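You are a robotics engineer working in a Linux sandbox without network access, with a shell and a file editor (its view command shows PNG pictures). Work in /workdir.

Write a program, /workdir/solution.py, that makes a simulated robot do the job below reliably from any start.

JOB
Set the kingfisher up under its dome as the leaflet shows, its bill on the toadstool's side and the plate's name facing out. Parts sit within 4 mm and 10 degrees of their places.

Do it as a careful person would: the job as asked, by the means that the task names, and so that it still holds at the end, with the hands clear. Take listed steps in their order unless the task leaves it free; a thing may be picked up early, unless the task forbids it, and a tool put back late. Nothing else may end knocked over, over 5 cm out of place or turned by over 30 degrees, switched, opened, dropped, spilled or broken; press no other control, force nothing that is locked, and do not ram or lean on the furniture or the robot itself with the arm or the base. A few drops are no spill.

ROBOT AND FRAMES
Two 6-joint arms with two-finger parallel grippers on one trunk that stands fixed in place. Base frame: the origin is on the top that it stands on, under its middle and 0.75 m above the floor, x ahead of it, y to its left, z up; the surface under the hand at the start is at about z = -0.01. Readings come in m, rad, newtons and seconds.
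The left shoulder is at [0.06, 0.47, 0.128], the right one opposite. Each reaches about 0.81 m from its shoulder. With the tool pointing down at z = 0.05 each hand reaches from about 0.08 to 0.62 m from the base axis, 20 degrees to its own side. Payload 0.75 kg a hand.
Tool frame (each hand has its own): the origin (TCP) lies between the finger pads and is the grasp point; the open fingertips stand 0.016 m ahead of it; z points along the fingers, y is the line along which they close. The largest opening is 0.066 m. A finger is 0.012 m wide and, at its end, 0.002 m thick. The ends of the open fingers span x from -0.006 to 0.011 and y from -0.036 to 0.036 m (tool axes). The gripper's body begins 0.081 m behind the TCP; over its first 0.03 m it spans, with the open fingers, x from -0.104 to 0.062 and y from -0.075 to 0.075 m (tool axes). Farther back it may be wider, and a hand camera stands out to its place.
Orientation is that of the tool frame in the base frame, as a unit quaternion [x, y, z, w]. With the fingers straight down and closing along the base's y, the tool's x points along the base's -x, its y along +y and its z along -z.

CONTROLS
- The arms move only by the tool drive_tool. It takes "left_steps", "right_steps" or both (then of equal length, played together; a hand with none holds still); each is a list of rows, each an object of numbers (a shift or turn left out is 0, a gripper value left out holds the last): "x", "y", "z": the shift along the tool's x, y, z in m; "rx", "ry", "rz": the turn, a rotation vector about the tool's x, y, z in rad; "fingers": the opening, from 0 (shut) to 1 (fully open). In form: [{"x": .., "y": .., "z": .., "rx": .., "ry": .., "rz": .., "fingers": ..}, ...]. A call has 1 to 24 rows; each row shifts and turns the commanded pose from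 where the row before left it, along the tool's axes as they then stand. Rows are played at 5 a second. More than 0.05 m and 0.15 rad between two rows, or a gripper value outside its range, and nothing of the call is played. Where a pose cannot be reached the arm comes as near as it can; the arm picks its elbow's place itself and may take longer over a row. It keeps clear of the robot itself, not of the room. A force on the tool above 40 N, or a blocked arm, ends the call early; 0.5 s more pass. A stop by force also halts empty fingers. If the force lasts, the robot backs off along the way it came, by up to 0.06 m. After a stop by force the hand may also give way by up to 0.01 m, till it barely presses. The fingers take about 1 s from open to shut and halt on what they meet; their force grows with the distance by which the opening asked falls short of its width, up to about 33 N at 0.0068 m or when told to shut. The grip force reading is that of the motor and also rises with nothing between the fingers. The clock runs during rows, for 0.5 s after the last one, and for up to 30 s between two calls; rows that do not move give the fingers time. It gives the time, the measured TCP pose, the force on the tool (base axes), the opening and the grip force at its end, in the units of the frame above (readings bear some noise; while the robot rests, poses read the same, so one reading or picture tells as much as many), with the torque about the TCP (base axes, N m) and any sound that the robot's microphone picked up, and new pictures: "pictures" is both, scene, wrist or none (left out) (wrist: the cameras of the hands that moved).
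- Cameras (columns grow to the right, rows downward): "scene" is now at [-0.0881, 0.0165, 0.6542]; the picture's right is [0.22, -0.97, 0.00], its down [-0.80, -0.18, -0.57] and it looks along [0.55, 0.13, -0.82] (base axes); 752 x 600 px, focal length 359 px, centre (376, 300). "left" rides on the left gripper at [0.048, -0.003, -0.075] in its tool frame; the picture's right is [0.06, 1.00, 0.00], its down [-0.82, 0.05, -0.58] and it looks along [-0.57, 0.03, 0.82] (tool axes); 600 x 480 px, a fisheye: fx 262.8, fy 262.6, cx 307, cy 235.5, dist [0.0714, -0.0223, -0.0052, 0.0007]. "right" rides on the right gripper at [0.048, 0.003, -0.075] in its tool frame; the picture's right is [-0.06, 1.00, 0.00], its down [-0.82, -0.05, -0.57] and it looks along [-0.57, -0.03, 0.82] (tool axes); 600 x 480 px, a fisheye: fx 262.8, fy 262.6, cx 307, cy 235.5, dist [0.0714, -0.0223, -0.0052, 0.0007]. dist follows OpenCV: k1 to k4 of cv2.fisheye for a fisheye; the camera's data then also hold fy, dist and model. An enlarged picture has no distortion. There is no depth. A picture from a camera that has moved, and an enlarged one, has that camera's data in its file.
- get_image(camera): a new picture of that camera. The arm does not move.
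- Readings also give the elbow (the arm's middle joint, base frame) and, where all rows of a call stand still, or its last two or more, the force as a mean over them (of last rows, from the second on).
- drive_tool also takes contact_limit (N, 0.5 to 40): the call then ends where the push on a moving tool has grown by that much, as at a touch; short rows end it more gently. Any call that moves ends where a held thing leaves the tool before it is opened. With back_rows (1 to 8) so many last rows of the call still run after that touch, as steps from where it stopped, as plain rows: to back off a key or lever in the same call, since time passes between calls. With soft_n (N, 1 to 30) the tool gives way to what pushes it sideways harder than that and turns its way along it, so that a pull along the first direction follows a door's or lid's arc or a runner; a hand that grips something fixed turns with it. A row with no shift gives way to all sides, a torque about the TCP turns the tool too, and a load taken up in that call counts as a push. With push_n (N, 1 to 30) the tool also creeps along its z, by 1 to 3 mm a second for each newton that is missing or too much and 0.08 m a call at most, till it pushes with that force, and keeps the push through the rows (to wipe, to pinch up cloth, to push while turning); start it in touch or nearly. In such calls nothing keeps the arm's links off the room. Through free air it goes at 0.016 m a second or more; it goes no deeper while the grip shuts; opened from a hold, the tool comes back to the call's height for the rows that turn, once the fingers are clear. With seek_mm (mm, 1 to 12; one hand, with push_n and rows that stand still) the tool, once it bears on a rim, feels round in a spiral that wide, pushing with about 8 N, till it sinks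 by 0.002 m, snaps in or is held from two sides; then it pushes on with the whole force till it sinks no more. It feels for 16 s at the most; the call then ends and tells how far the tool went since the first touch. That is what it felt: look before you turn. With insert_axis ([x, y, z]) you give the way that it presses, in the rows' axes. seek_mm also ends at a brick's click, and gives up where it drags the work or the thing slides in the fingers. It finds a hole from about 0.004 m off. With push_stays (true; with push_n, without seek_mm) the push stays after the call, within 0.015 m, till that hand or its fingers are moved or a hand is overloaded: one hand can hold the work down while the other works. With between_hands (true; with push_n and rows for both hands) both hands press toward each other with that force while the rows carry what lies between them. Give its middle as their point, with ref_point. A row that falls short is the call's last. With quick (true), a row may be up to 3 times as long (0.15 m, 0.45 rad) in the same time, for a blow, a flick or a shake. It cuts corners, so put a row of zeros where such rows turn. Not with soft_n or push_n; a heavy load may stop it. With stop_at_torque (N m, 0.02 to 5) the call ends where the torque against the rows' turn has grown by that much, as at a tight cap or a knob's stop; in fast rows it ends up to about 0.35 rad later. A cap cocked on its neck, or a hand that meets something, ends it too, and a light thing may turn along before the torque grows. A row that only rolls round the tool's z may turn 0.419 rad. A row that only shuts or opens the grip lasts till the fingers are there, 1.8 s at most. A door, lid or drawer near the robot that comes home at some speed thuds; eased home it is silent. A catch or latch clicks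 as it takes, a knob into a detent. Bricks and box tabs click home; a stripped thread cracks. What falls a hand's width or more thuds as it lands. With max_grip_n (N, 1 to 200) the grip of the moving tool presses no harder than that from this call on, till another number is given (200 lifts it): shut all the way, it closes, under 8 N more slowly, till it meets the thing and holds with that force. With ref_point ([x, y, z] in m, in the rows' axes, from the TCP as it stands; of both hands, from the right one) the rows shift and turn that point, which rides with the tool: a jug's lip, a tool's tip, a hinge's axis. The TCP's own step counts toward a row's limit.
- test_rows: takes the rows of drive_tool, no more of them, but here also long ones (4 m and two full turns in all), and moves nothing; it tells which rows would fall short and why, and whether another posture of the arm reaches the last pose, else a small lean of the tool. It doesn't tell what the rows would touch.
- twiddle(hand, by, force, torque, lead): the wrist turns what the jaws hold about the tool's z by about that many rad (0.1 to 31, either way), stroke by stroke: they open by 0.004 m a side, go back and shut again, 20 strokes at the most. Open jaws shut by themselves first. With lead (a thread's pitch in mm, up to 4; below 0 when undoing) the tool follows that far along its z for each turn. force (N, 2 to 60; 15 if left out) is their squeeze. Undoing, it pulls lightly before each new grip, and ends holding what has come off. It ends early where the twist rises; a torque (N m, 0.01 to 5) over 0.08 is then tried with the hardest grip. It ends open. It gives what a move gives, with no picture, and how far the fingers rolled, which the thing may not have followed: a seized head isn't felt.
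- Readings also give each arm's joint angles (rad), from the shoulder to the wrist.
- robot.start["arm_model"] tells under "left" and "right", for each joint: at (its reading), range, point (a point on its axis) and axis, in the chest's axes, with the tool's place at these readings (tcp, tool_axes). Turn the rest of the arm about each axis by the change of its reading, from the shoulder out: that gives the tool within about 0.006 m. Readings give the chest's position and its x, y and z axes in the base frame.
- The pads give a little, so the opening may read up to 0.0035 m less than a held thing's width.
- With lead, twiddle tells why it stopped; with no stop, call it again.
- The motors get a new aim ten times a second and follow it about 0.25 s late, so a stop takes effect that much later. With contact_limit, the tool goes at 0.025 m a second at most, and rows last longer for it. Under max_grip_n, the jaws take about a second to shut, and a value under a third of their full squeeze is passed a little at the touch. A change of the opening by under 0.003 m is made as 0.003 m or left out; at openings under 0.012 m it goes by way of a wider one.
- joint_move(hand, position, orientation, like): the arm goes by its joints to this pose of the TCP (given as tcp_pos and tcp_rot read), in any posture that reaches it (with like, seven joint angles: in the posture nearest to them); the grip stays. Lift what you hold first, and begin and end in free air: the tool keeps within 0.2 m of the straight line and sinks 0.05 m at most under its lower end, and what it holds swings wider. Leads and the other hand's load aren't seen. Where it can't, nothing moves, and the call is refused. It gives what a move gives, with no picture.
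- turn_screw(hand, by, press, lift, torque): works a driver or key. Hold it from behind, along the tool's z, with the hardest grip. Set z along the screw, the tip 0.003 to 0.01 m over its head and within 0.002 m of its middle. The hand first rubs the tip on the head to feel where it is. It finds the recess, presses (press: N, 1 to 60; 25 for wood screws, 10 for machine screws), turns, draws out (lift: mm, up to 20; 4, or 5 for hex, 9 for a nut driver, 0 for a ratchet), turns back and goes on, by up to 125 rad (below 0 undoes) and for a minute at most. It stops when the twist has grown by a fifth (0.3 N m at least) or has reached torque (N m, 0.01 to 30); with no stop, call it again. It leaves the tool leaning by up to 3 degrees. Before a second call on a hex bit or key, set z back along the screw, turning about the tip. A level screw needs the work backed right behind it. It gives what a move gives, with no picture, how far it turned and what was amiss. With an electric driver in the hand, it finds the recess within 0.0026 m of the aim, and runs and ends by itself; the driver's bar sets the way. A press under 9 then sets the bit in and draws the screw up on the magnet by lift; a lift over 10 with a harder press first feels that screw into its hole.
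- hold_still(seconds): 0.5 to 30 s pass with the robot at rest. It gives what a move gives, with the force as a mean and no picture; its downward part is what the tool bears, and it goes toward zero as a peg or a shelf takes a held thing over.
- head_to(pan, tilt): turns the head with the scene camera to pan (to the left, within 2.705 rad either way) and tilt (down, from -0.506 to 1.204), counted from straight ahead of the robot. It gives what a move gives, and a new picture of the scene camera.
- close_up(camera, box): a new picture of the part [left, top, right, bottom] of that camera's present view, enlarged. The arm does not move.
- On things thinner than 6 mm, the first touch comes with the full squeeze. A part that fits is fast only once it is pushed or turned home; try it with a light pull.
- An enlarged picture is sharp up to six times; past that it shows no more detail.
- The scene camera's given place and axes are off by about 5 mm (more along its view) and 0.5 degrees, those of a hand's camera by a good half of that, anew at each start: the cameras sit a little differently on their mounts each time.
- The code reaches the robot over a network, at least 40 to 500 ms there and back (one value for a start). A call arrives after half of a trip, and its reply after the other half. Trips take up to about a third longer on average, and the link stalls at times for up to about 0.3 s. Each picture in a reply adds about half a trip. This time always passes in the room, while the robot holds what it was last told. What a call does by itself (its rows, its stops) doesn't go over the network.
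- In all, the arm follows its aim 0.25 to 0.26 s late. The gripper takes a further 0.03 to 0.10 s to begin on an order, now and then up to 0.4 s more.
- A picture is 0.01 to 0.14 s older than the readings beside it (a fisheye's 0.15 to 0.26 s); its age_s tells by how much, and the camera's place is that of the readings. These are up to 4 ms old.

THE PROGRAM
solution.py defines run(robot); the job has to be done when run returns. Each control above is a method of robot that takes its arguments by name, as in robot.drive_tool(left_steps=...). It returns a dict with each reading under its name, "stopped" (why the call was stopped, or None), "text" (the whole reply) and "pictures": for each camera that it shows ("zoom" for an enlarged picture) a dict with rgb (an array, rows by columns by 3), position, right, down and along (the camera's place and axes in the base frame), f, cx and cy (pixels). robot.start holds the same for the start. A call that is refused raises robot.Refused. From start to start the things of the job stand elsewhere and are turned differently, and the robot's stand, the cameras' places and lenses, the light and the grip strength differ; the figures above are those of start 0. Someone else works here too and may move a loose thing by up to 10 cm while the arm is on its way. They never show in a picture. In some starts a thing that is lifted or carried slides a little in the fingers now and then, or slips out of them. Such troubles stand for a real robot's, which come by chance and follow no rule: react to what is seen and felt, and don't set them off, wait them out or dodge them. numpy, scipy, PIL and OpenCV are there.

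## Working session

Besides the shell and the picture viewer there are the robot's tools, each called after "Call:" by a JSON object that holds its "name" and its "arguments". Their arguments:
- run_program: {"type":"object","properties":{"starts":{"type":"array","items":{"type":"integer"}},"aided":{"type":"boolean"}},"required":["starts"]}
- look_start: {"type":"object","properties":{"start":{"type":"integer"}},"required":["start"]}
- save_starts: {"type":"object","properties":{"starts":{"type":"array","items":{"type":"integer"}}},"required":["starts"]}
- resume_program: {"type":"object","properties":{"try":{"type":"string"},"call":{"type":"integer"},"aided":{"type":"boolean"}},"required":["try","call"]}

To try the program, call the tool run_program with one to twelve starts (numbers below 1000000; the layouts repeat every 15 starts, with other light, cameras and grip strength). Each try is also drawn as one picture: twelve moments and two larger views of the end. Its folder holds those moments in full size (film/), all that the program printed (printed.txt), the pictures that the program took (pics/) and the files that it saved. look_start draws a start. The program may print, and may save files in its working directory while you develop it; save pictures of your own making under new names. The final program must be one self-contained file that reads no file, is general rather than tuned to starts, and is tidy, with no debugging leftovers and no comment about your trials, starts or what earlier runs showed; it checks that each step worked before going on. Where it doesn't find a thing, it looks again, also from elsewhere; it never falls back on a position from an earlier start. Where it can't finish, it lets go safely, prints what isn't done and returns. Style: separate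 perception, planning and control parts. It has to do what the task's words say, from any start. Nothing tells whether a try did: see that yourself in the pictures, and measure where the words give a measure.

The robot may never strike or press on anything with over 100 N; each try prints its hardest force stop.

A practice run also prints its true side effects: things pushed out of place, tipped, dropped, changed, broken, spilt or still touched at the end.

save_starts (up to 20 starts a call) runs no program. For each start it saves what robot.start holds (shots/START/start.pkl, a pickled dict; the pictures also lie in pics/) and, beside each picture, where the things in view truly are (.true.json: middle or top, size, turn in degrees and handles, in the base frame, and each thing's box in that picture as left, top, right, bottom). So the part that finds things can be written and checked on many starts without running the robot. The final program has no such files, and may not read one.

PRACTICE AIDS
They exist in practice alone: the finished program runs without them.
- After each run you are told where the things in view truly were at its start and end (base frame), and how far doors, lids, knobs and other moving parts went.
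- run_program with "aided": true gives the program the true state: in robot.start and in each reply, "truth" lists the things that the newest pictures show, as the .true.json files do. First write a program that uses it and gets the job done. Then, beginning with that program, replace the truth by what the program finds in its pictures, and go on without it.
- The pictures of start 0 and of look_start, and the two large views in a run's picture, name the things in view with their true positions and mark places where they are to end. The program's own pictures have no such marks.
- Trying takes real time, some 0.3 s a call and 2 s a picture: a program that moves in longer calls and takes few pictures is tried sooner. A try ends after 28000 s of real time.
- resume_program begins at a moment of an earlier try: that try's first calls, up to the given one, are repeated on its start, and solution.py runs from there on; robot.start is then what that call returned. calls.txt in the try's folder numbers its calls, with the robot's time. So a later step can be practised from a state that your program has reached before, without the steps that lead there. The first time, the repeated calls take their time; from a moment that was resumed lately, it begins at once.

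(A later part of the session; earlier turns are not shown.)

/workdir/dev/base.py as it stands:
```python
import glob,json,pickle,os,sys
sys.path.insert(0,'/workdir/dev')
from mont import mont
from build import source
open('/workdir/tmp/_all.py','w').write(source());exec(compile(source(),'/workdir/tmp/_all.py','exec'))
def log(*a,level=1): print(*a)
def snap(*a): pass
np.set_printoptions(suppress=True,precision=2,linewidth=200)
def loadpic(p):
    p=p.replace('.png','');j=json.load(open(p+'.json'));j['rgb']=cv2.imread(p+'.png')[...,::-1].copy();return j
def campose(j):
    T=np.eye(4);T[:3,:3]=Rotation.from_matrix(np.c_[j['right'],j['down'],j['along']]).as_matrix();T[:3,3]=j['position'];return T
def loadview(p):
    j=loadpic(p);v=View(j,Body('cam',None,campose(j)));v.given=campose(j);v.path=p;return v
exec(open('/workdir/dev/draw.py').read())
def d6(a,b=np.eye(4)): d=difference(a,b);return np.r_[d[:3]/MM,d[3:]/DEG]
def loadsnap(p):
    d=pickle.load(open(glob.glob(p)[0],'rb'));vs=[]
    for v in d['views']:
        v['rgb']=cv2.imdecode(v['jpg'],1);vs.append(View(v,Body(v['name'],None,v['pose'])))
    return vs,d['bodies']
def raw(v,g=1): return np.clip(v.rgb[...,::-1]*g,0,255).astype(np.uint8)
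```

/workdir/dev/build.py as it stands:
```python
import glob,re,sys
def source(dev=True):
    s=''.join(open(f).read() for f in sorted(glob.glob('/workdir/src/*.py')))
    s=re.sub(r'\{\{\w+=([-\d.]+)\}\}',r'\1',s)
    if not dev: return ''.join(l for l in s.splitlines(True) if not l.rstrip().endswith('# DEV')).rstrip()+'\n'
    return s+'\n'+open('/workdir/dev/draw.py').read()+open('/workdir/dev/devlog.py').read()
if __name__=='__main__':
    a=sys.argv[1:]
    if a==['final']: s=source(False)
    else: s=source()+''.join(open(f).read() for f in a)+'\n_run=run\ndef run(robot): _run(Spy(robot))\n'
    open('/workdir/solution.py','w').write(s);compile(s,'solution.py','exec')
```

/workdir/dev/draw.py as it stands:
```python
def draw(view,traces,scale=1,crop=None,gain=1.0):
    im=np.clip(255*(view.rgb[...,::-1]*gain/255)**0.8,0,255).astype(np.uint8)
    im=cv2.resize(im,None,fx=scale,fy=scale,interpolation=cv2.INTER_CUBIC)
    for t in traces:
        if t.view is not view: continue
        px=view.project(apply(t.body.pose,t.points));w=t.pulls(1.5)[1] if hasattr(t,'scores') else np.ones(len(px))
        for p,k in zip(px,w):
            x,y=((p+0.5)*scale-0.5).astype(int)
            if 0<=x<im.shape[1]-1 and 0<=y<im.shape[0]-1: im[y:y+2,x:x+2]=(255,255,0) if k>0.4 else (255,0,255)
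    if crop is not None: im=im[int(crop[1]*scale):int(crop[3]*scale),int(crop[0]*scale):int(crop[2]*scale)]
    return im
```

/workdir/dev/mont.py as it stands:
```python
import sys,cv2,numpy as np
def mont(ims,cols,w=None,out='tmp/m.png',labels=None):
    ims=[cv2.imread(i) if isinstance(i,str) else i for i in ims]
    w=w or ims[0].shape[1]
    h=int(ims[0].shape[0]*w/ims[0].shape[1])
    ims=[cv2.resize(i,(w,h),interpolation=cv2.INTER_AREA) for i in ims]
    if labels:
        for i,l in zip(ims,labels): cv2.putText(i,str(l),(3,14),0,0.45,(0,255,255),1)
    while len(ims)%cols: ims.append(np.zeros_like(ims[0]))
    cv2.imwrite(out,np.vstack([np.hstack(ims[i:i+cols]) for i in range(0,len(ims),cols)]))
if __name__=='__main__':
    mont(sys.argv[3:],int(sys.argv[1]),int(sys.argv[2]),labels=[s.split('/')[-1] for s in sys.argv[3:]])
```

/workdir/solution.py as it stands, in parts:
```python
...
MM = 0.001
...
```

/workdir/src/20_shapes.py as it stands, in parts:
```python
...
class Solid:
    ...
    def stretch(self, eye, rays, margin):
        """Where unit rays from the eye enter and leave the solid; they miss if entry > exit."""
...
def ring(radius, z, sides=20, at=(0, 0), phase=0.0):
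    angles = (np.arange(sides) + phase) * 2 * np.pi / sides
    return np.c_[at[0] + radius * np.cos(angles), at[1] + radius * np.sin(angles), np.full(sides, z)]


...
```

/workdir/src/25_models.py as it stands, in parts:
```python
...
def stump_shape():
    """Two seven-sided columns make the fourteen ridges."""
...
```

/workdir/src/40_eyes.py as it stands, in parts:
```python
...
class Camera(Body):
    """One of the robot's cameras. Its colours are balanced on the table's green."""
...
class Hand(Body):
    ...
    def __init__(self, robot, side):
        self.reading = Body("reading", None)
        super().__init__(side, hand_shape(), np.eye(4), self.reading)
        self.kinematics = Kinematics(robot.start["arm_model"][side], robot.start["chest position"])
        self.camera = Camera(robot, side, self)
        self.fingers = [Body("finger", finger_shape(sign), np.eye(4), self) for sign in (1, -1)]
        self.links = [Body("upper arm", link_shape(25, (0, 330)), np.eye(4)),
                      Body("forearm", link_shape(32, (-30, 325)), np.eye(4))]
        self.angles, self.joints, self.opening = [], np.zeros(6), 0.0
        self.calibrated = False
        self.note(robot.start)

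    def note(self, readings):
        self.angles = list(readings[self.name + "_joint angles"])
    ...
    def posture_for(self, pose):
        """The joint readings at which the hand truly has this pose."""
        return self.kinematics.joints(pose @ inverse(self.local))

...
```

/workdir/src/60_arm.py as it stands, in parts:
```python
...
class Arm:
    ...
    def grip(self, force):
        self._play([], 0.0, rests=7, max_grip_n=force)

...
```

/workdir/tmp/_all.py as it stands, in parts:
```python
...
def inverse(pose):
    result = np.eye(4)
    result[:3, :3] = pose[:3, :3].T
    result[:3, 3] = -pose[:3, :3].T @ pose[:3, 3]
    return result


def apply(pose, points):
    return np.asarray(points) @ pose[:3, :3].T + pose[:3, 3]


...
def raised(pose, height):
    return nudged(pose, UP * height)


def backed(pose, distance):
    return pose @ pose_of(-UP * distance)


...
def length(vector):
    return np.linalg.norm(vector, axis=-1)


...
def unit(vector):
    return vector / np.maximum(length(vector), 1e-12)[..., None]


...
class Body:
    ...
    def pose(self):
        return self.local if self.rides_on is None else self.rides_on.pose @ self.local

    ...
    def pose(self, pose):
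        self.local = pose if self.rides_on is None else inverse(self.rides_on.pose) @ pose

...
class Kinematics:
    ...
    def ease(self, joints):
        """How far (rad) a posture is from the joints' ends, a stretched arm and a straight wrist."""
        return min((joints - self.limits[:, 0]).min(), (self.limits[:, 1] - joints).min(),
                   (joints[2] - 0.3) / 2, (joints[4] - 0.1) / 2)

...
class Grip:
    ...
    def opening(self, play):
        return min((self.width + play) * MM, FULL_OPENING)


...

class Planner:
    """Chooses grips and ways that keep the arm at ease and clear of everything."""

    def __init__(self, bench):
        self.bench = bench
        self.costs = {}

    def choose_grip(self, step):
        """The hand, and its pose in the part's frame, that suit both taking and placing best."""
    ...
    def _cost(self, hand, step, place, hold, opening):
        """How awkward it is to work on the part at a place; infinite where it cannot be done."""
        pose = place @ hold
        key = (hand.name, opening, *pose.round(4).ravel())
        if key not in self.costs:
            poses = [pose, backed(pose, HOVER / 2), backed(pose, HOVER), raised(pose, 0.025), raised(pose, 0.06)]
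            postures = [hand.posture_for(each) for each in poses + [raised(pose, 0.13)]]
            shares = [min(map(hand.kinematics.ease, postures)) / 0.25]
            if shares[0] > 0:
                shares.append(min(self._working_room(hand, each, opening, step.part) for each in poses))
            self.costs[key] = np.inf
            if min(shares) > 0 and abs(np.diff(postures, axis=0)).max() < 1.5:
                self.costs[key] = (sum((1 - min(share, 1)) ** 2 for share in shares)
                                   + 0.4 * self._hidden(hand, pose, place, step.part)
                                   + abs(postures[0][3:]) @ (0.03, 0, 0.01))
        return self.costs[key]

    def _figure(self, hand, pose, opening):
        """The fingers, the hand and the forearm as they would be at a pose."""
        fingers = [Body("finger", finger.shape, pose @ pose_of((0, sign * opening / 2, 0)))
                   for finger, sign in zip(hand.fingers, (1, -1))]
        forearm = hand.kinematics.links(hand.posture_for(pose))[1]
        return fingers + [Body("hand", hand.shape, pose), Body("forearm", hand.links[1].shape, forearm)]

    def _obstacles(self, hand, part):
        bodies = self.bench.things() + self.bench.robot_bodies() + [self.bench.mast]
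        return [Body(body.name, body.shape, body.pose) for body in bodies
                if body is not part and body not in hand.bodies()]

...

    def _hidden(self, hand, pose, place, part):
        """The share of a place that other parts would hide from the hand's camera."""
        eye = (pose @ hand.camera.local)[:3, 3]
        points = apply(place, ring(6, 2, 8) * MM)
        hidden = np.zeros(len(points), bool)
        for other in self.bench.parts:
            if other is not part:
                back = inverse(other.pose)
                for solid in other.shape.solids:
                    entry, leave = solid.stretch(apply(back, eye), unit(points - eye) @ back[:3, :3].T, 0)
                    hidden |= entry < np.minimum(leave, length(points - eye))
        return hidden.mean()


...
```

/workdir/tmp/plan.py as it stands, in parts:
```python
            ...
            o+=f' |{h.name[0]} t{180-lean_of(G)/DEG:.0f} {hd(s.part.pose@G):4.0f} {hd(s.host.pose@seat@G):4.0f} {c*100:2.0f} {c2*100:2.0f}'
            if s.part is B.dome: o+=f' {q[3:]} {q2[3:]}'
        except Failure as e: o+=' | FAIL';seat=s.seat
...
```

```bash
cd /workdir && python3 - <<'E'
import sys;sys.path.insert(0,'dev');from sub import *
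cut('55_','    def _hidden(',None,'''    def _blindness(self, hand, pose, place, part):
        """How much of a place the other parts and the hand would hide from the cameras."""
        dome = part is self.bench.dome
        points = apply(place, ring(66 if dome else 6, 2, 12) * MM)
        screens = [other for other in self.bench.parts if other is not part]
        return (hidden_share((pose @ hand.camera.local)[:3, 3], points, screens) * (0 if dome else 0.4)
                + hidden_share(self.bench.scene.pose[:3, 3], points, screens + self._figure(hand, pose, 0.02))
                * (0.4 if dome else 0.03))


''')
sub('55_','0.4 * self._hidden(hand','self._blindness(hand')
sub('55_','class Planner:','''def hidden_share(eye, points, screens):
    hidden = np.zeros(len(points), bool)
    for body in screens:
        back = inverse(body.pose)
        for solid in body.shape.solids:
            entry, leave = solid.stretch(apply(back, eye), unit(points - eye) @ back[:3, :3].T, body.shape.margin)
            hidden |= entry < np.minimum(leave, length(points - eye))
    return hidden.mean()


class Planner:''')
sub('tmp/plan.py',"            if s.part is B.dome:","""            if s.part is B.bird and n==0:
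                T0=s.host.pose@seat@G
                for T1 in (T0,backed(T0,.03),backed(T0,.06)): print([(b.name,x.name,round(gap(b,x)*1000,1)) for b in pl._figure(h,T1,s.grip.opening(12)) for x in pl._obstacles(h,s.part) if gap(b,x)<.02])
            if s.part is B.dome:""")
E
python3 tmp/plan.py | cut -d'|' -f1,6,8
```

```text
[('finger', 'bulrush', np.float64(5.2))]
[('finger', 'bulrush', np.float64(13.8))]
[]
 0 |l t28 -101  -94  4 56 |l t55   75  101  6  9 [-0.94  0.77 -1.86] [-1.08  0.63 -1.71] 7s
 1 |l t28  -90  -92  4 57 |l t45   96  118  4 10 [-0.41  0.63 -2.56] [-0.37  0.52 -2.63] 7s
 2 |l t28 -110  -90  4 58 |l t45   86  105  6 11 [-0.57  0.74 -2.3 ] [-0.67  0.68 -2.15] 7s
 3 |l t28  -94  -92  4 57 |l t45   80  103  4 11 [-0.72  0.81 -2.03] [-0.73  0.75 -2.02] 7s
 4 |l t28 -115  -84  4 59 |l t55   84   81  8 10 [-0.84  0.62 -2.06] [-1.08  0.91 -1.54] 7s
 5 |l t28 -100  -93  4 57 |l t45   65   87  4  8 [-0.76  0.9  -1.91] [-0.81  0.97 -1.77] 7s
 6 |l t28  -87  -92  4 59 |l t45   87  103  4  8 [-0.56  0.62 -2.35] [-0.67  0.68 -2.15] 7s
 7 |l t28  -82  -90  2 56 |l t55   89   90  8 10 [-0.77  0.5  -2.19] [-1.08  0.77 -1.64] 6s
 8 |l t28 -134 -130  4 59 |l t55   53   65  7 12 [-0.99  0.92 -1.72] [-1.09  1.01 -1.43] 7s
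 9 |l t28  -97  -92  4 58 |l t55   84  103  5 13 [-0.94  0.62 -1.93] [-1.1   0.65 -1.68] 7s
10 |l t28  -90  -95  4 57 |l t45   87  100  7 12 [-0.59  0.76 -2.26] [-0.72  0.74 -2.04] 8s
11 |l t28  -82  -84  4 58 |l t45   84   96  4  8 [-0.7   0.78 -2.07] [-0.77  0.81 -1.93] 8s
12 |l t20  -90  -85  2 51 |l t55   90   95  8 10 [-0.74  0.5  -2.22] [-1.09  0.65 -1.69] 7s
13 |l t28 -103  -88  3 58 |r t45  -94  -88  4  8 [0.8  0.72 1.91] [0.64 0.82 2.16] 6s
14 |l t28  -76  -91  4 58 |l t45   79  104  4 11 [-0.72  0.85 -2.02] [-0.72  0.73 -2.04] 7s
```

```bash
cd /workdir && python3 - <<'E'
import sys;sys.path.insert(0,'dev');from sub import *
sub('tmp/plan.py',"                for T1 in (T0,backed(T0,.03),backed(T0,.06)): print(","                for T1 in (T0,raised(T0,.025),raised(T0,.06),raised(T0,.13)): print(h.kinematics.ease(h.posture_for(T1)),pl._blindness(h,T0,s.host.pose@seat,s.part),")
E
python3 tmp/plan.py 0 | cut -d'|' -f1,6,8; python3 -c "
import sys;sys.path.insert(0,'dev')
from base import *
print([ (s.corners.max(0)/MM) for s in stump_shape().solids])"
```

```text
0.40499189559730925 0.4 [('finger', 'bulrush', np.float64(5.2))]
0.43993790219322476 0.4 [('finger', 'bulrush', np.float64(13.0))]
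0.49011676031271717 0.4 []
0.48384000389128456 0.4 []
 0 |l t28 -101  -94  4 56 |l t55   75  101  6  9 [-0.94  0.77 -1.86] [-1.08  0.63 -1.71] 7s
[array([18.23, 16.85,  6.6 ]), array([18.23, 18.7 ,  6.6 ]), array([15.4 , 14.24, 32.  ]), array([15.4, 15.8, 32. ]), array([8. , 4.9, 0. ])]
```

```bash
cd /workdir && python3 - <<'E'
import sys;sys.path.insert(0,'dev');from sub import *
cut('tmp/plan.py',"                for T1 in (T0","            if s.part is B.dome","                eye=(T0@h.camera.local)[:3,3];print(apply(inverse(B.plinth.pose),eye)/MM,[(p.name,hidden_share(eye,apply(s.host.pose@seat,ring(6,2,12)*MM),[p]),d6(p.local)) for p in B.parts])\n")
E
python3 tmp/plan.py 0 | cut -d'|' -f1,6,8
```

```text
[ -59.67  345.1  -359.56] [('stump', np.float64(1.0), array([6., 0., 0., 0., 0., 0.])), ('bulrush', np.float64(0.0), array([ 26.,  36.,   0.,   0.,   0., -45.])), ('bulrush', np.float64(0.0), array([-22.,  36.,   0.,   0.,   0., -30.])), ('toadstool', np.float64(0.0), array([-20., -38.,   0.,   0.,   0., -30.])), ('bird', np.float64(0.0), array([ 0.,  0.,  0.,  0., -5.,  0.])), ('plate', np.float64(0.0), array([75.,  0.,  0.,  0.,  0.,  0.]))]
 0 |l t28 -101  -94  4 56 |l t55   75  101  6  9 [-0.94  0.77 -1.86] [-1.08  0.63 -1.71] 7s
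```

```bash
cd /workdir && python3 - <<'E'
import sys;sys.path.insert(0,'dev');from sub import *
cut('tmp/plan.py',"            if s.part is B.bird and","            if s.part is B.dome","")
sub('40_',"        self.camera = Camera(robot, side, self)\n","")
sub('40_',"        self.note(robot.start)\n","        self.note(robot.start)\n        self.camera = Camera(robot, side, self)\n")
E
python3 tmp/plan.py 0 1 8 13; python3 dev/build.py
```

```text
 0 |l t18  -62  -55  2  4 |l t25  -19  -49  0  1 |l t25  -34  -49  0  0 |l t20   11   -4  4  5 |l t28 -101  -94  4 16 |l t30  -11   -4  7  7 |l t55   75  101  6  9 [-0.94  0.77 -1.86] [-1.08  0.63 -1.71] 8s
 1 |l t18 -129 -131  3  5 |l t25  -19  -47  0  1 |l t25  -19  -47  1  1 |l t20   -4  -32  2  5 |l t28  -90  -92  4 17 |l t10   -0   -2  3  5 |l t45   96  118  4 10 [-0.41  0.63 -2.56] [-0.37  0.52 -2.63] 8s
 8 |l t18 -121 -117  5  6 |l t25  -33  -85  1  2 |l t25  -48  -70  1  1 |l t20  -63  -85  3  4 |l t28 -134 -130  4 19 |l t30  -44  -40  6  8 |l t55   53   65  7 12 [-0.99  0.92 -1.72] [-1.09  1.01 -1.43] 8s
13 |l t18  -64  -49  1  4 |l t25  -38  -58  0  1 |l t25  -38  -58  0  1 |l t20  -38  -58  3  4 |l t28 -103  -88  3 18 |l t10  -13    2  5  6 |r t45  -94  -88  4  8 [0.8  0.72 1.91] [0.64 0.82 2.16] 7s
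```

Call:
{"name": "run_program", "arguments": {"starts": [0,1]}}

```text
start 0: the program ran to its end; ended at 545 s after 346 calls; force stops 0; side effects: none; picture: runs/011_start0/film.png
truly, at the start (base frame, m): stump middle [0.17, 0.345, 0.023], turned -101.0 degrees; bulrush middle [0.326, 0.369, 0.057], turned -109.0 degrees; bulrush middle [0.306, 0.312, 0.057], turned -109.0 degrees; toadstool middle [0.287, 0.255, 0.024], turned -109.0 degrees; wired kingfisher middle [0.159, 0.287, 0.042], turned -101.0 degrees; kingfisher plate middle [0.142, 0.197, 0.019], turned -101.0 degrees; knobbed dome middle [0.246, -0.123, 0.085], turned -120.0 degrees; groundwork block middle [0.306, 0.312, 0.002], turned -109.0 degrees; bird block middle [0.156, 0.271, 0.002], turned -101.0 degrees; mossy plinth middle [0.335, 0.099, 0.005], turned -94.0 degrees; kingfisher leaflet middle [0.595, 0.097, 0.123], turned -84.0 degrees
truly, at the end (base frame, m): stump middle [0.334, 0.093, 0.029], turned -94.0 degrees; bulrush middle [0.369, 0.071, 0.063], turned -139.0 degrees; bulrush middle [0.372, 0.119, 0.063], turned -124.0 degrees; toadstool middle [0.298, 0.122, 0.03], turned -91.0 degrees; wired kingfisher middle [0.335, 0.109, 0.08], turned -94.0 degrees; kingfisher plate middle [0.257, 0.105, 0.018], turned -94.0 degrees; knobbed dome middle [0.336, 0.098, 0.108], turned -107.0 degrees; groundwork block middle [0.306, 0.313, 0.002], turned -109.0 degrees; bird block middle [0.157, 0.272, 0.002], turned -101.0 degrees
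Not done: ['bird']

start 1: the program ran to its end; ended at 518 s after 386 calls; force stops 0; side effects: none; picture: runs/011_start1/film.png
truly, at the start (base frame, m): stump middle [0.248, 0.455, 0.03], turned -90.0 degrees; bulrush middle [0.367, 0.389, 0.064], turned -94.0 degrees; bulrush middle [0.363, 0.329, 0.064], turned -94.0 degrees; toadstool middle [0.36, 0.269, 0.031], turned -94.0 degrees; wired kingfisher middle [0.248, 0.395, 0.049], turned -90.0 degrees; kingfisher plate middle [0.248, 0.305, 0.026], turned -90.0 degrees; knobbed dome middle [0.272, -0.092, 0.092], turned -129.0 degrees; groundwork block middle [0.363, 0.329, 0.009], turned -94.0 degrees; bird block middle [0.248, 0.38, 0.009], turned -90.0 degrees; kingfisher leaflet middle [0.617, 0.22, 0.13], turned -111.0 degrees; mossy plinth middle [0.333, 0.118, 0.012], turned -92.0 degrees
truly, at the end (base frame, m): stump middle [0.333, 0.111, 0.036], turned -92.0 degrees; bulrush middle [0.368, 0.09, 0.07], turned -125.0 degrees; bulrush middle [0.37, 0.138, 0.07], turned -123.0 degrees; toadstool middle [0.296, 0.139, 0.037], turned -107.0 degrees; wired kingfisher middle [0.302, 0.22, 0.016], turned 139.0 degrees; kingfisher plate middle [0.248, 0.304, 0.026], turned -90.0 degrees; knobbed dome middle [0.272, -0.092, 0.092], turned -129.0 degrees; bird block middle [0.248, 0.379, 0.009], turned -90.0 degrees; groundwork block middle [0.363, 0.33, 0.009], turned -93.0 degrees
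Stopped: there is no way to take the bird
Not done: ['toadstool', 'bird', 'plate', 'dome']
```

```bash
cd /workdir && grep -v '^~' runs/011_start0/log.txt | sed 's/np.float64//g; s/  */ /g; s/\[ /[/g' | cut -c1-170 | head -150
```

```text
[2 2s] fingers [(0.85), (0.84)] [51.2 -2.6 -79.6]
[3 2s] REPLY get_image {'taken': ''}
[4 2s] plinth [338.1 104.6 15.1 0.3 0.2 -93. ] [('plinth', 0.84)]
[5 2s] groundwork block [308.4 317.4 9.6 0.7 -0.1 -108.8] [('groundwork block', 0.89), ('bulrush', 0.85), ('bulrush', 0.84), ('toadstool', 0.69)]
[6 2s] bird block [158.2 275.4 9.1 0.6 -0.1 -100.1] [('bird block', 0.86), ('stump', 0.77), ('bird', 0.76), ('plate', 0.85)]
[6 2s] leaflet 0.59 [508.6 94.9 -16.4 -0.1 0.3 -84.3]
[7 2s] dome 0.82 [251.9 -118. -17.5 0.1 -0.7 0. ]
[7 2s] grip stump left 0.07 [-39.2 -28.5 152. -10.3 39.9 29.4] tilt 18.00
[10 15s] stump sup [76 75] at [-73.4 1.4 -2.1 0.1 -0.1 0.3] held [-17.8 -13.9 79.4] corr [2.4 -1.2 1.6 1. -1.1 1.2] 52.90 [5.9 -1.4 3.3]
[13 19s] stump sup [76 77] at [-73.4 1.5 -1.7 0.4 -0.3 0.4] held [-8.3 -5.4 48.8] corr [3.4 -0.4 2.1 0.8 -0.9 0.8] 52.90 [-2.7 2.5 5.6]
[20 28s] stump sup [75 69] at [-73.8 1.2 -1.1 0.1 0. 0.2] held [-0.8 0.5 22.7] corr [4. 0.8 2.1 0.6 -0.7 0.5] 52.90 [-5. 6.4 0.7]
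[23 34s] stump sup [75 71] at [-75. 1.2 21.3 -0.3 -0.9 -1.4] held [1.6 1.2 21.7] corr [3.6 -1.3 2.1 0.6 -0.7 0.5] 28.60 [-0.3 -1.8 -6.1]
[24 37s] seat stump 0.05 [-54.3 29.8 90.9 4.2 42.4 -5. ]
[27 43s] stump sup [80 77] at [-3.5 0.3 96.7 -0.1 -0.4 -0.9] held [1.6 1.2 21.8] corr [6.2 3.6 2.8 1.2 -0.6 0.5] 28.60 [-5.1 7.4 -1.6]
[30 49s] stump sup [79 82] at [4.7 2.4 36. 0. 0.5 0.4] held [1.7 1.3 21.7] corr [5.4 5.1 3.2 1.1 -0.1 0.3] 28.60 [-4.9 6.5 0.3]
[30 49s] line 21.69 [-1.4 2.4 36. ]
[32 51s] stump sup [80 80] at [6.6 0.1 25.2 -0.1 0. -0.2] held [1.6 1.2 21.8] corr [5.2 5.5 3. 1. -0.1 0.1] 28.60 [0.5 -1.5 3.6]
[32 51s] line 10.00 [0.6 0.1 25.2]
[39 59s] stump sup [79 80 76 0] at [6.9 0.6 16.8 0.1 0. -0. ] held [1.6 1.2 21.8] corr [5.1 5.7 3.1 1. -0.1 0.2] 28.60 [-5.3 8.6 -1. ]
[39 59s] line 2.50 [0.9 0.7 16.8]
[46 66s] stump sup [78 80 78 0] at [6.7 -0.2 17.3 -0.2 -0.3 -0.1] held [1.6 1.2 21.7] corr [4.9 5.7 3.2 1. -0. 0.2] 28.60 [1.7 -1.4 3.5]
[46 66s] line 2.50 [0.8 -0.3 17.3]
[52 72s] stump sup [79 80 77 0] at [5.8 -0. 17.8 -0.1 0. -0.3] held [1.5 1.1 21.8] corr [5.2 5.8 3.1 0.9 -0. 0.2] 28.60 [3.9 -7.5 -1.8]
[52 72s] line 2.50 [-0.2 -0. 17.8]
[54 76s] stump sup [78 76] at [5.7 0.3 11.7 -0.8 1.3 -0.3] held [1.5 1.2 21.7] corr [5.2 5.8 3.3 0.9 0. 0.1] 28.60 [0.9 -1.9 4.1]
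[54 76s] lower 10.50 [-0.7 0.1 11.7]
[56 79s] stump sup [79 66] at [6. 0.3 0.6 -1.6 2.6 -0.3] held [1.6 1.2 21.7] corr [5.2 6.3 2.8 0.8 -0. 0. ] 28.40 [-0.9 -2.9 5.6]
[56 79s] lower -1.00 [-0.7 -0.2 0.6]
[59 84s] stump sup [80 79] at [6.7 0.8 -1.3 -0.3 0.1 -0.5] held [-8.9 -9.8 64.7] corr [5.6 4.9 2.9 1. -0.4 0.2] 40.50 [0.6 0.3 -4.4]
[59 84s] RESULT stump True [0.7 0.8 -1.3 -0.3 0.1 -0.5]
[59 84s] grip bulrush left 0.01 [-23.4 -12.1 129.5 5.8 38. -8.7] tilt 25.00
[62 92s] bulrush sup [88 81] at [-60. 1.2 -2.3 -0.9 0.1 0. ] held [4.1 -25.9 140.2] corr [3.9 1.7 2. 1. -0.3 0.9] 36.50 [4.1 -1.3 1.8]
[65 96s] bulrush sup [88 85] at [-59.9 -0.2 0.5 0. -0. 0. ] held [-3. -8.7 106.3] corr [3.4 3.7 2. 1. -0.4 0.7] 36.50 [-0.8 0. 5. ]
[68 100s] bulrush sup [88 85] at [-59.9 -0.3 0.6 0.1 0. 0. ] held [-0.8 -0.1 84.2] corr [3.5 4.4 2. 0.8 -0.4 0.5] 36.50 [-0.4 -0.6 4.7]
[71 107s] bulrush sup [88 81] at [-59.7 -0.3 21.2 0. -0. -0.2] held [0. -0.5 82.3] corr [3.1 3.4 2.1 1. -0.4 0.8] 11.90 [2.1 -1.7 -7.2]
[71 107s] seat bulrush 0.01 [-53.4 27.6 83.3 5.3 45.4 -9.1]
[73 113s] bulrush sup [82 82] at [23.2 35.1 67.4 0.4 0.1 -45. ] held [0.1 -0.8 82.6] corr [4.7 3.9 2.8 0.8 0.1 0.8] 11.90 [-5.6 7.8 -3.9]
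[75 117s] bulrush sup [83 80] at [24.3 36.3 25.9 0.4 0. -44.9] held [0. -0.7 82.4] corr [5.2 5.6 2.7 0.9 -0.1 0.6] 11.90 [1.7 -1.2 4.6]
[75 117s] line 10.00 [-1.5 -0.9 25.9]
[82 124s] bulrush sup [83 83 77 58] at [24.7 37.4 18.2 0.5 0.4 -44.9] held [0. -0.8 82.5] corr [5.4 5.7 2.7 0.9 -0.1 0.7] 11.90 [-4.1 6. 0.9]
[82 124s] line 2.50 [-2.1 0.2 18.2]
[89 132s] bulrush sup [83 83 78 59] at [25.3 36. 17.5 0.5 0.5 -44.8] held [0. -0.7 82.4] corr [5.1 5.8 2.6 0.9 -0.1 0.7] 11.90 [5.2 -5.9 -1.9]
[89 132s] line 2.50 [-0.6 -0.4 17.5]
[91 135s] bulrush sup [83 77] at [26.1 35.2 11.8 0.7 0.4 -44.8] held [0. -0.7 82.5] corr [5.6 5.7 2.4 1. -0.2 0.8] 11.90 [1. -1.7 4.1]
[91 135s] lower 10.50 [0.4 -0.4 11.8]
[93 138s] bulrush sup [84 73] at [26.4 35.6 0.5 0.8 0.6 -44.8] held [0. -0.5 82.4] corr [5.7 6.1 2.2 0.9 -0.2 0.7] 11.90 [0.5 -1.5 5.4]
[93 138s] lower -1.00 [0.4 0.1 0.5]
[96 144s] bulrush sup [83 78] at [26.5 36.1 -0.6 0.3 0.4 -44.8] held [3. -19.3 124.6] corr [5.5 4.9 2.5 1. -0.1 0.9] 24.00 [0.9 -0.5 -5.4]
[96 144s] RESULT bulrush True [0.5 0.1 -0.6 0.3 0.4 -44.8]
[96 144s] grip bulrush left 0.01 [-34.1 -10.7 128.5 3.2 37.1 -3.4] tilt 25.00
[99 152s] bulrush sup [88 80] at [0.2 0.9 -1.8 -0.7 0.2 0. ] held [0.2 -24. 145.6] corr [3.9 0.9 2.5 1. -0.2 1.1] 35.90 [0.6 0.5 -0.8]
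[102 156s] bulrush sup [89 85] at [0.1 0.1 -0.1 -0.2 0. 0. ] held [-4.6 -8.6 107.5] corr [3.7 2.6 2.3 0.8 -0.4 0.8] 35.90 [-1.2 -1.1 3.9]
[106 161s] bulrush sup [89 86] at [0.1 -0.1 0.3 0. 0. 0. ] held [-0.5 0.7 83.3] corr [3.9 3.7 2.3 0.6 -0.4 0.6] 35.90 [6.3 -5.6 -2.9]
[109 168s] bulrush sup [89 82] at [-0.3 0.4 20.1 0.1 -0.2 -0.2] held [0.1 0.3 83.7] corr [3.9 2.8 2.4 0.8 -0.4 0.8] 11.90 [1.8 -1.7 -6.7]
[109 168s] seat bulrush 0.00 [-48.7 21.4 92. 2.2 42.4 -2.7]
[111 172s] bulrush sup [80 76] at [-25.7 36.1 52.6 0.7 -0.7 -29.7] held [0.1 0.2 83.8] corr [6. 5.4 1.8 1.1 -0.4 0.3] 11.90 [-2.2 4. 1.8]
[113 176s] bulrush sup [82 73] at [-22.9 36.3 26.9 0.2 0.1 -30.2] held [0.2 0.4 83.6] corr [5.3 5.9 2. 1.1 -0.3 0.4] 11.90 [-0.2 -0.4 3.3]
[113 176s] line 10.00 [-0.9 -0.1 26.9]
[117 180s] bulrush sup [82 83 72 62] at [-21.6 35.9 16.4 0.2 0.4 -30.5] held [0.1 0.2 83.8] corr [5.2 5.5 2.3 1. -0.1 0.6] 11.90 [0.9 -0.9 3.9]
[117 180s] line 2.50 [0.3 0.1 16.4]
[119 182s] bulrush sup [83 70] at [-22.5 35.4 12. 0.4 0.2 -30.3] held [0.2 0.6 83.5] corr [5.5 6.1 2.2 1. -0.3 0.2] 11.90 [1.1 -1. 3.3]
[119 182s] lower 10.50 [-0.2 -0.7 12. ]
[121 186s] bulrush sup [83 70] at [-22.4 35.7 0.2 0.5 0.2 -30.2] held [0.1 0.4 83.7] corr [5.7 6.4 2. 0.9 -0.3 0.2] 11.90 [1.4 -0.5 4.6]
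[121 186s] lower -1.00 [-0.3 -0.3 0.2]
[124 191s] bulrush sup [85 72] at [-21.9 36.2 -0.8 -0.4 0.1 -30.2] held [-3.4 -20.7 125.1] corr [5.6 5.2 1.9 1. -0.3 0.4] 24.00 [2.1 -1.8 -4.9]
[124 191s] RESULT bulrush True [0.1 0.2 -0.8 -0.4 0.1 -30.2]
[124 191s] grip toadstool left 0.12 [-36. 5.6 125.7 -21.3 35. 58.4] tilt 20.00
[127 199s] toadstool sup [84 68] at [60.3 -0.2 -4.4 -3.1 3.5 0. ] held [-21.2 -16.6 142.9] corr [3.3 1.2 1.9 0.4 -1.4 1.3] 47.00 [-0.6 -0.5 0.1]
[130 204s] toadstool sup [85 67] at [59.7 -0.3 0.8 0.4 -0.4 -0.1] held [-6.1 -1. 44.1] corr [4.5 2.1 2.4 -0.1 -1.4 0.9] 47.00 [1.1 0.4 4. ]
[133 208s] toadstool sup [86 55] at [60.3 0.2 -0.4 0.3 -0.4 -0.1] held [-1.8 1. 25.9] corr [5.2 4.2 1.5 -0.4 -1.1 0.6] 47.00 [1.6 0.8 4.4]
[138 214s] toadstool sup [86 56] at [60.3 0.2 -0.3 0.4 -0.5 -0.1] held [-0.2 -0.2 23. ] corr [5.2 4.1 1.4 -0.4 -1.1 0.7] 47.00 [6.9 -3.9 -1.5]
[141 220s] toadstool sup [87 57] at [60.4 -1.1 21.2 1.7 -0.8 -0.4] held [0.9 0.5 22.2] corr [4.7 3.6 1.3 -0.3 -1.2 0.7] 22.70 [0.1 -0.7 -6.5]
[141 220s] seat toadstool 0.06 [-53.6 22.5 102.1 -6.4 38.2 13.1]
[143 225s] toadstool sup [74 63] at [-23.6 -37.9 51.5 -0.9 -0.4 0. ] held [1.2 0.6 21.8] corr [4.9 3.9 2.3 0.9 -0.5 0.5] 22.70 [-4.5 6.6 -0.8]
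[146 230s] toadstool sup [69 66] at [-20.7 -36.8 24.6 -0.2 0.3 0.5] held [1. 0.5 22.1] corr [5.2 4.8 2.1 0.9 -0.4 0.3] 22.70 [0.4 0.6 3.8]
[146 230s] line 10.00 [-0.8 1.1 24.6]
[153 237s] toadstool sup [69 80 68 22] at [-19. -36.3 18.4 0.1 -0.1 0.7] held [1. 0.4 22.2] corr [5.4 4.9 2.1 0.8 -0.4 0.1] 22.70 [-2.5 2.7 1. ]
[153 237s] line 2.50 [1.1 1.7 18.4]
[160 244s] toadstool sup [67 80 64 0] at [-21.4 -38.2 16.6 -0.3 0.1 1. ] held [0.9 0.4 22.3] corr [5. 5.2 2.1 0.9 -0.4 0.2] 22.70 [0.2 0.1 2.4]
[160 244s] line 2.50 [-1.5 -0.3 16.6]
[165 249s] toadstool sup [69 80 66 29] at [-20. -37.5 17.4 -0.3 0.1 1.1] held [0.9 0.4 22.4] corr [5.1 5.1 1.9 0.8 -0.5 0.1] 22.70 [-4.8 6.6 0.6]
[165 249s] line 2.50 [0. 0.4 17.4]
[167 252s] toadstool sup [68 63] at [-19.9 -38.2 10.9 -0.4 0.6 1.2] held [0.9 0.5 22.2] corr [5. 5.1 2.4 0.8 -0.4 0.2] 22.70 [1.7 -1.3 3.9]
[167 252s] lower 10.50 [-0. -0.3 10.9]
[169 255s] toadstool sup [65 59] at [-20.6 -38.1 0.7 -0.3 0.4 1.3] held [1.1 0.5 22. ] corr [5.2 5.2 2.2 0.8 -0.4 0.3] 22.70 [0.3 -0.5 4.8]
[169 255s] lower -1.00 [-0.7 -0.1 0.7]
[172 260s] toadstool sup [68 72] at [-21. -38.6 1.9 0.4 -0.4 1.3] held [-8.7 -7.3 64.6] corr [4.8 3.9 2.3 0.9 -0.5 0.3] 34.80 [-0.3 -0.5 -5.6]
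[172 260s] RESULT toadstool True [-1. -0.6 1.9 0.4 -0.4 1.3]
[172 260s] grip bird left 0.30 [-30.2 -24.2 145.6 -38. 52.2 90.9] tilt 28.00
[175 268s] bird sup [87 47] at [-0.5 0. 0.3 0. -5.6 -0.3] held [-44.6 1.5 116.3] corr [0.7 1.8 0.3 -1.5 -1.7 1.5] 45.60 [-0.2 -1.6 -0.3]
[178 272s] bird sup [85 47] at [-0.1 0. -0.3 -0. -5.5 0.1] held [-33.5 0.7 84.8] corr [1.4 2. 0.1 -1.7 -1.5 1.3] 45.60 [-1.2 2.1 5.2]
[183 278s] bird sup [83 49] at [0.5 0. -0.3 0.2 -5.4 0.1] held [-19.7 1. 59.6] corr [1.7 2. 0.6 -1.8 -1.4 1. ] 45.60 [7. -2.6 -0.1]
[186 284s] bird sup [84 57] at [0.8 -0.5 20.8 -0.3 -4.7 -0.3] held [-20.4 -0. 59.7] corr [1.4 1.5 0.2 -1.6 -1.5 1.1] 21.60 [0.8 -1.7 -6. ]
[186 284s] seat bird 0.24 [-42.1 21.9 91.3 -27.3 53.7 64.2]
[188 291s] bird sup [84 76 59] at [-8.6 -1.5 124.8 -2.2 -0.7 -1. ] held [-20.1 -0.1 59.5] corr [5.6 2.3 -1.2 0. -1.9 1.1] 21.60 [-4.9 5.1 -2.3]
[190 296s] bird sup [85 79 60] at [-2.1 1.8 65.5 -0.4 -0.2 0.6] held [-20.2 -0.1 59.6] corr [5.4 3.4 -1. -0.1 -1.5 0.7] 21.60 [1.3 -0.2 4.3]
[190 296s] line 18.83 [-2. 1.7 33.5]
[192 298s] bird sup [86 78 60] at [0.4 -0.2 56.5 -0. -0.1 0.4] held [-20.1 -0.1 59.5] corr [5.5 3.7 -0.9 -0. -1.4 0.7] 21.60 [2.4 0.3 4. ]
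[192 298s] line 10.00 [0.4 -0.2 24.5]
[196 302s] bird sup [85 81 81 79 58 63] at [0.8 0.3 47.3 0.3 0.6 0.3] held [-20.1 -0. 59.5] corr [5.8 3.6 -0.7 -0.2 -1.6 0.7] 21.60 [0.9 0. 3. ]
[196 302s] line 2.50 [0.6 0.4 15.3]
[198 305s] bird sup [85 82 55] at [-0.3 -0.5 41.3 0.2 0.1 0.6] held [-20. -0.1 59.5] corr [5.7 3.8 -0.7 -0.1 -1.4 0.6] 21.60 [-0.4 -0.7 4.3]
[198 305s] lower 9.50 [-0.3 -0.4 9.3]
[200 308s] bird sup [85 81 54] at [-0. 0.5 32.3 0.5 -0.7 0.4] held [-20.1 -0. 59.5] corr [6. 4.1 -1.1 -0.1 -1.4 0.6] 21.60 [0.6 -0.7 5.3]
[200 308s] lower -1.00 [0.2 0.7 0.3]
[203 314s] bird sup [85 77 56] at [3.4 0.8 32.3 0.9 -9.1 0.2] held [-29. -1.9 106.4] corr [5.3 2.9 -1.1 -0.2 -1.5 0.7] 33.50 [0.6 -2.6 -4.9]
[203 314s] RESULT bird False [3.4 0.8 0.3 0.9 -9.1 0.2]
[203 314s] grip bird left 0.98 [-43.5 20.6 93.2 -25.2 50.6 62.6] tilt 20.00
[206 318s] bird sup [79 71 58] at [4.5 0. 32. -0.7 -9.1 0.7] held [-39.4 -2.1 115.3] corr [3.2 3.4 -1.7 0.1 -0.9 0.9] 45.60 [0.9 -1.3 0. ]
[209 323s] bird sup [84 68 56] at [5. -0.1 32.7 -0.2 -10.2 -0.2] held [-30.6 2. 84.6] corr [5.5 3.8 -1.3 -0. -1.6 0.8] 45.60 [1.3 0. 3.6]
[212 327s] bird sup [86 74 48] at [3.7 -0. 33.7 -0.3 -10. -0.1] held [-17.8 0.4 59.6] corr [5.6 4.2 -1.4 -0. -1.4 0.7] 45.60 [1.4 -1.2 4. ]
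[215 334s] bird sup [86 82 61] at [-1. -0.3 53. -0.1 -6.8 -0.2] held [-16.1 0. 58.1] corr [5.4 4. -1.4 -0.1 -1.5 0.6] 21.60 [1.3 0.3 -6.5]
[215 334s] seat bird 0.14 [-46.5 23.7 87.1 -17.9 56.2 54.2]
[217 337s] bird sup [84 75 61] at [2.2 -2.6 115.7 0.1 0. -0.5] held [-16.3 0. 58.3] corr [8.1 1.4 -0.2 0.3 -2.3 0.8] 21.60 [-6.9 7.7 -4.5]
[220 343s] bird sup [87 78 61] at [0. 1.8 55.2 -0.3 -0.3 -0.1] held [-16.2 0. 58.1] corr [5.8 3.2 -0.1 0.3 -1.5 0.7] 21.60 [5.3 -3.5 -3.4]
[220 343s] line 10.00 [0.1 1.7 23.2]
[224 346s] bird sup [87 81 81 76 59 61] at [0.2 0.1 48.8 -0.2 0.3 0. ] held [-16.1 0.1 58.1] corr [5.9 3.2 -0. 0.2 -1.6 0.6] 21.60 [1.8 0.1 3.8]
[224 346s] line 2.50 [0.1 0.1 16.8]
[226 350s] bird sup [87 79 57] at [0.7 -0.1 41.4 -0.3 0.3 0.4] held [-16.4 0. 58.2] corr [5.4 3.4 0.1 0.3 -1.4 0.7] 21.60 [1.9 -0.2 4.2]
[226 350s] lower 9.50 [0.7 -0.2 9.4]
[228 353s] bird sup [86 81 57] at [0.9 0.2 32.2 0.2 -1.4 0.7] held [-16.4 0. 58.3] corr [5.9 3.8 -0.2 0.4 -1.3 0.5] 21.60 [0.1 -0.4 5.4]
[228 353s] lower -1.00 [1.3 0.2 0.2]
[231 359s] bird sup [83 77 49] at [1.5 -0.4 32.1 -0.3 -8.4 0.7] held [-21.3 -3.1 105. ] corr [5.6 2.1 0.1 0.1 -1.6 0.8] 33.50 [-0.1 -1.2 -5. ]
[231 359s] RESULT bird True [1.5 -0.4 0.1 -0.3 -8.4 0.7]
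[231 359s] grip plate left 0.14 [-91.4 9.8 127.6 40.6 46.1 -111.7] tilt 30.00
[234 367s] plate sup [85 74] at [74.7 -0.6 1. -0.2 0.2 -0.4] held [-0.2 -30.5 145.7] corr [8.3 4.9 4.6 -0.3 2.1 1.5] 65.60 [0.7 -8.8 1.1]
[237 372s] plate sup [87 86] at [74.9 -1.2 0.4 -1.1 0.2 0.4] held [-1.4 -15. 35.2] corr [7.6 7.5 4.9 -1.2 1.6 0.7] 65.60 [-0.6 -0.9 4.4]
[241 378s] plate sup [86 84] at [74.8 -0.4 0.3 1. 0.9 2.1] held [-0.2 1. 12.8] corr [6.9 7.8 5.1 -1. 1.5 0.5] 65.60 [-2. -1.1 4.5]
[244 383s] plate sup [87 87] at [76. 0. 14.8 1.8 0.8 1.1] held [-0.2 1.1 11.9] corr [7. 7.6 5.2 -1.1 1.5 0.6] 45.10 [-0.1 -0.3 -7. ]
[244 383s] seat plate 0.08 [-73.4 27. 101.8 37.9 45.7 -95.7]
[246 388s] plate sup [79 86] at [-1. -76.6 59.3 0.6 -1.2 -0.6] held [-0.3 1.5 11.7] corr [5.3 6.5 6. -0.4 1.4 0.5] 45.10 [-2.8 7. 0.4]
[250 395s] plate sup [63 86] at [0.7 -77.7 12.7 0.1 0.3 0.7] held [-0.3 1.4 11.7] corr [4.2 6.7 6.2 -0.6 1.6 0. ] 45.10 [-1.3 8. -0.4]
[250 395s] line 10.00 [0.6 0.8 19.7]
[257 402s] plate sup [58 81 87 0] at [-1.4 -78.6 3.9 0.2 0.3 -0.8] held [-0.2 1.3 11.8] corr [4.4 8.1 6.8 -0.1 1.3 1.1] 45.10 [0.1 0.6 -6.1]
[257 402s] line 2.50 [-1.5 -0.1 10.9]
[263 408s] plate sup [59 81 87 0] at [-0.1 -78.2 5.2 -0.1 -0. -1.4] held [-0.2 1.1 11.9] corr [4.3 8.4 6.8 -0.2 1.3 1.1] 45.10 [2.2 -9.3 -3.2]
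[263 408s] line 2.50 [-0.1 0.3 12.2]
[265 411s] plate sup [57 86] at [-1.2 -77.5 -1.8 0.3 0.3 -0.6] held [-0.3 1.2 11.9] corr [4.2 8.9 6.3 0. 1.6 1.2] 45.10 [-1. -0.6 4.1]
[265 411s] lower 4.50 [-1.2 1.1 5.2]
[267 414s] plate sup [54 85] at [-0.1 -77.4 -5.9 0.2 -0.3 0.4] held [-0.3 1.1 11.9] corr [4.2 7.8 6.5 -0.1 1.6 0.5] 45.10 [-1.7 -1.8 7.2]
[267 414s] lower -1.00 [-0.1 1.1 1.1]
[269 416s] plate sup [55 84] at [-0.1 -77.4 -6.6 0.4 -0.4 -0.2] held [-0.3 1.1 11.9] corr [4.1 8. 6.7 -0.3 1.5 0.5] 45.10 [0.3 -1.1 5. ]
[269 416s] lower -2.00 [-0. 1.2 0.4]
[272 422s] plate sup [64 82] at [-0.3 -77.9 -6.8 2.5 -0.2 -0.7] held [0.1 -17.8 54. ] corr [4.8 7.2 6. -0.3 1.7 0.8] 57.00 [1.7 1.5 -6.4]
[272 422s] RESULT plate True [-0.3 0.6 0.2 2.5 -0.2 -0.7]
[272 422s] grip dome left 0.20 [-60.3 39.2 65.8 -52. 44.6 -107.4] tilt 55.00
[275 431s] dome sup [78] at [0. 0. 0. 0. 0. 0.] held [26.2 59.2 224.3] corr [-2.4 -8.7 -2.8 -1.3 1.1 3.7] 51.00 [-5.8 7.8 -1.3]
[278 436s] dome sup [83] at [0. 0. 0. 0. 0. 0.] held [6.2 23.6 198.3] corr [-3.4 -8. -3.6 -0.9 1. 3.1] 51.00 [-1.8 6. 0.8]
[285 445s] dome sup [83] at [0. 0. 0. 0. 0. 0.] held [0.2 1.6 183.2] corr [-3.6 -7.7 -4.2 -2.9 1. 4.6] 51.00 [6.7 -11.8 -0.6]
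[289 449s] dome sup [81] at [0. 0. 0. 0. 0. 0.] held [0.2 0.6 181.9] corr [-4.6 -8.3 -4.3 -3.8 1.1 5. ] 51.00 [5.1 -6.8 -1.4]
```

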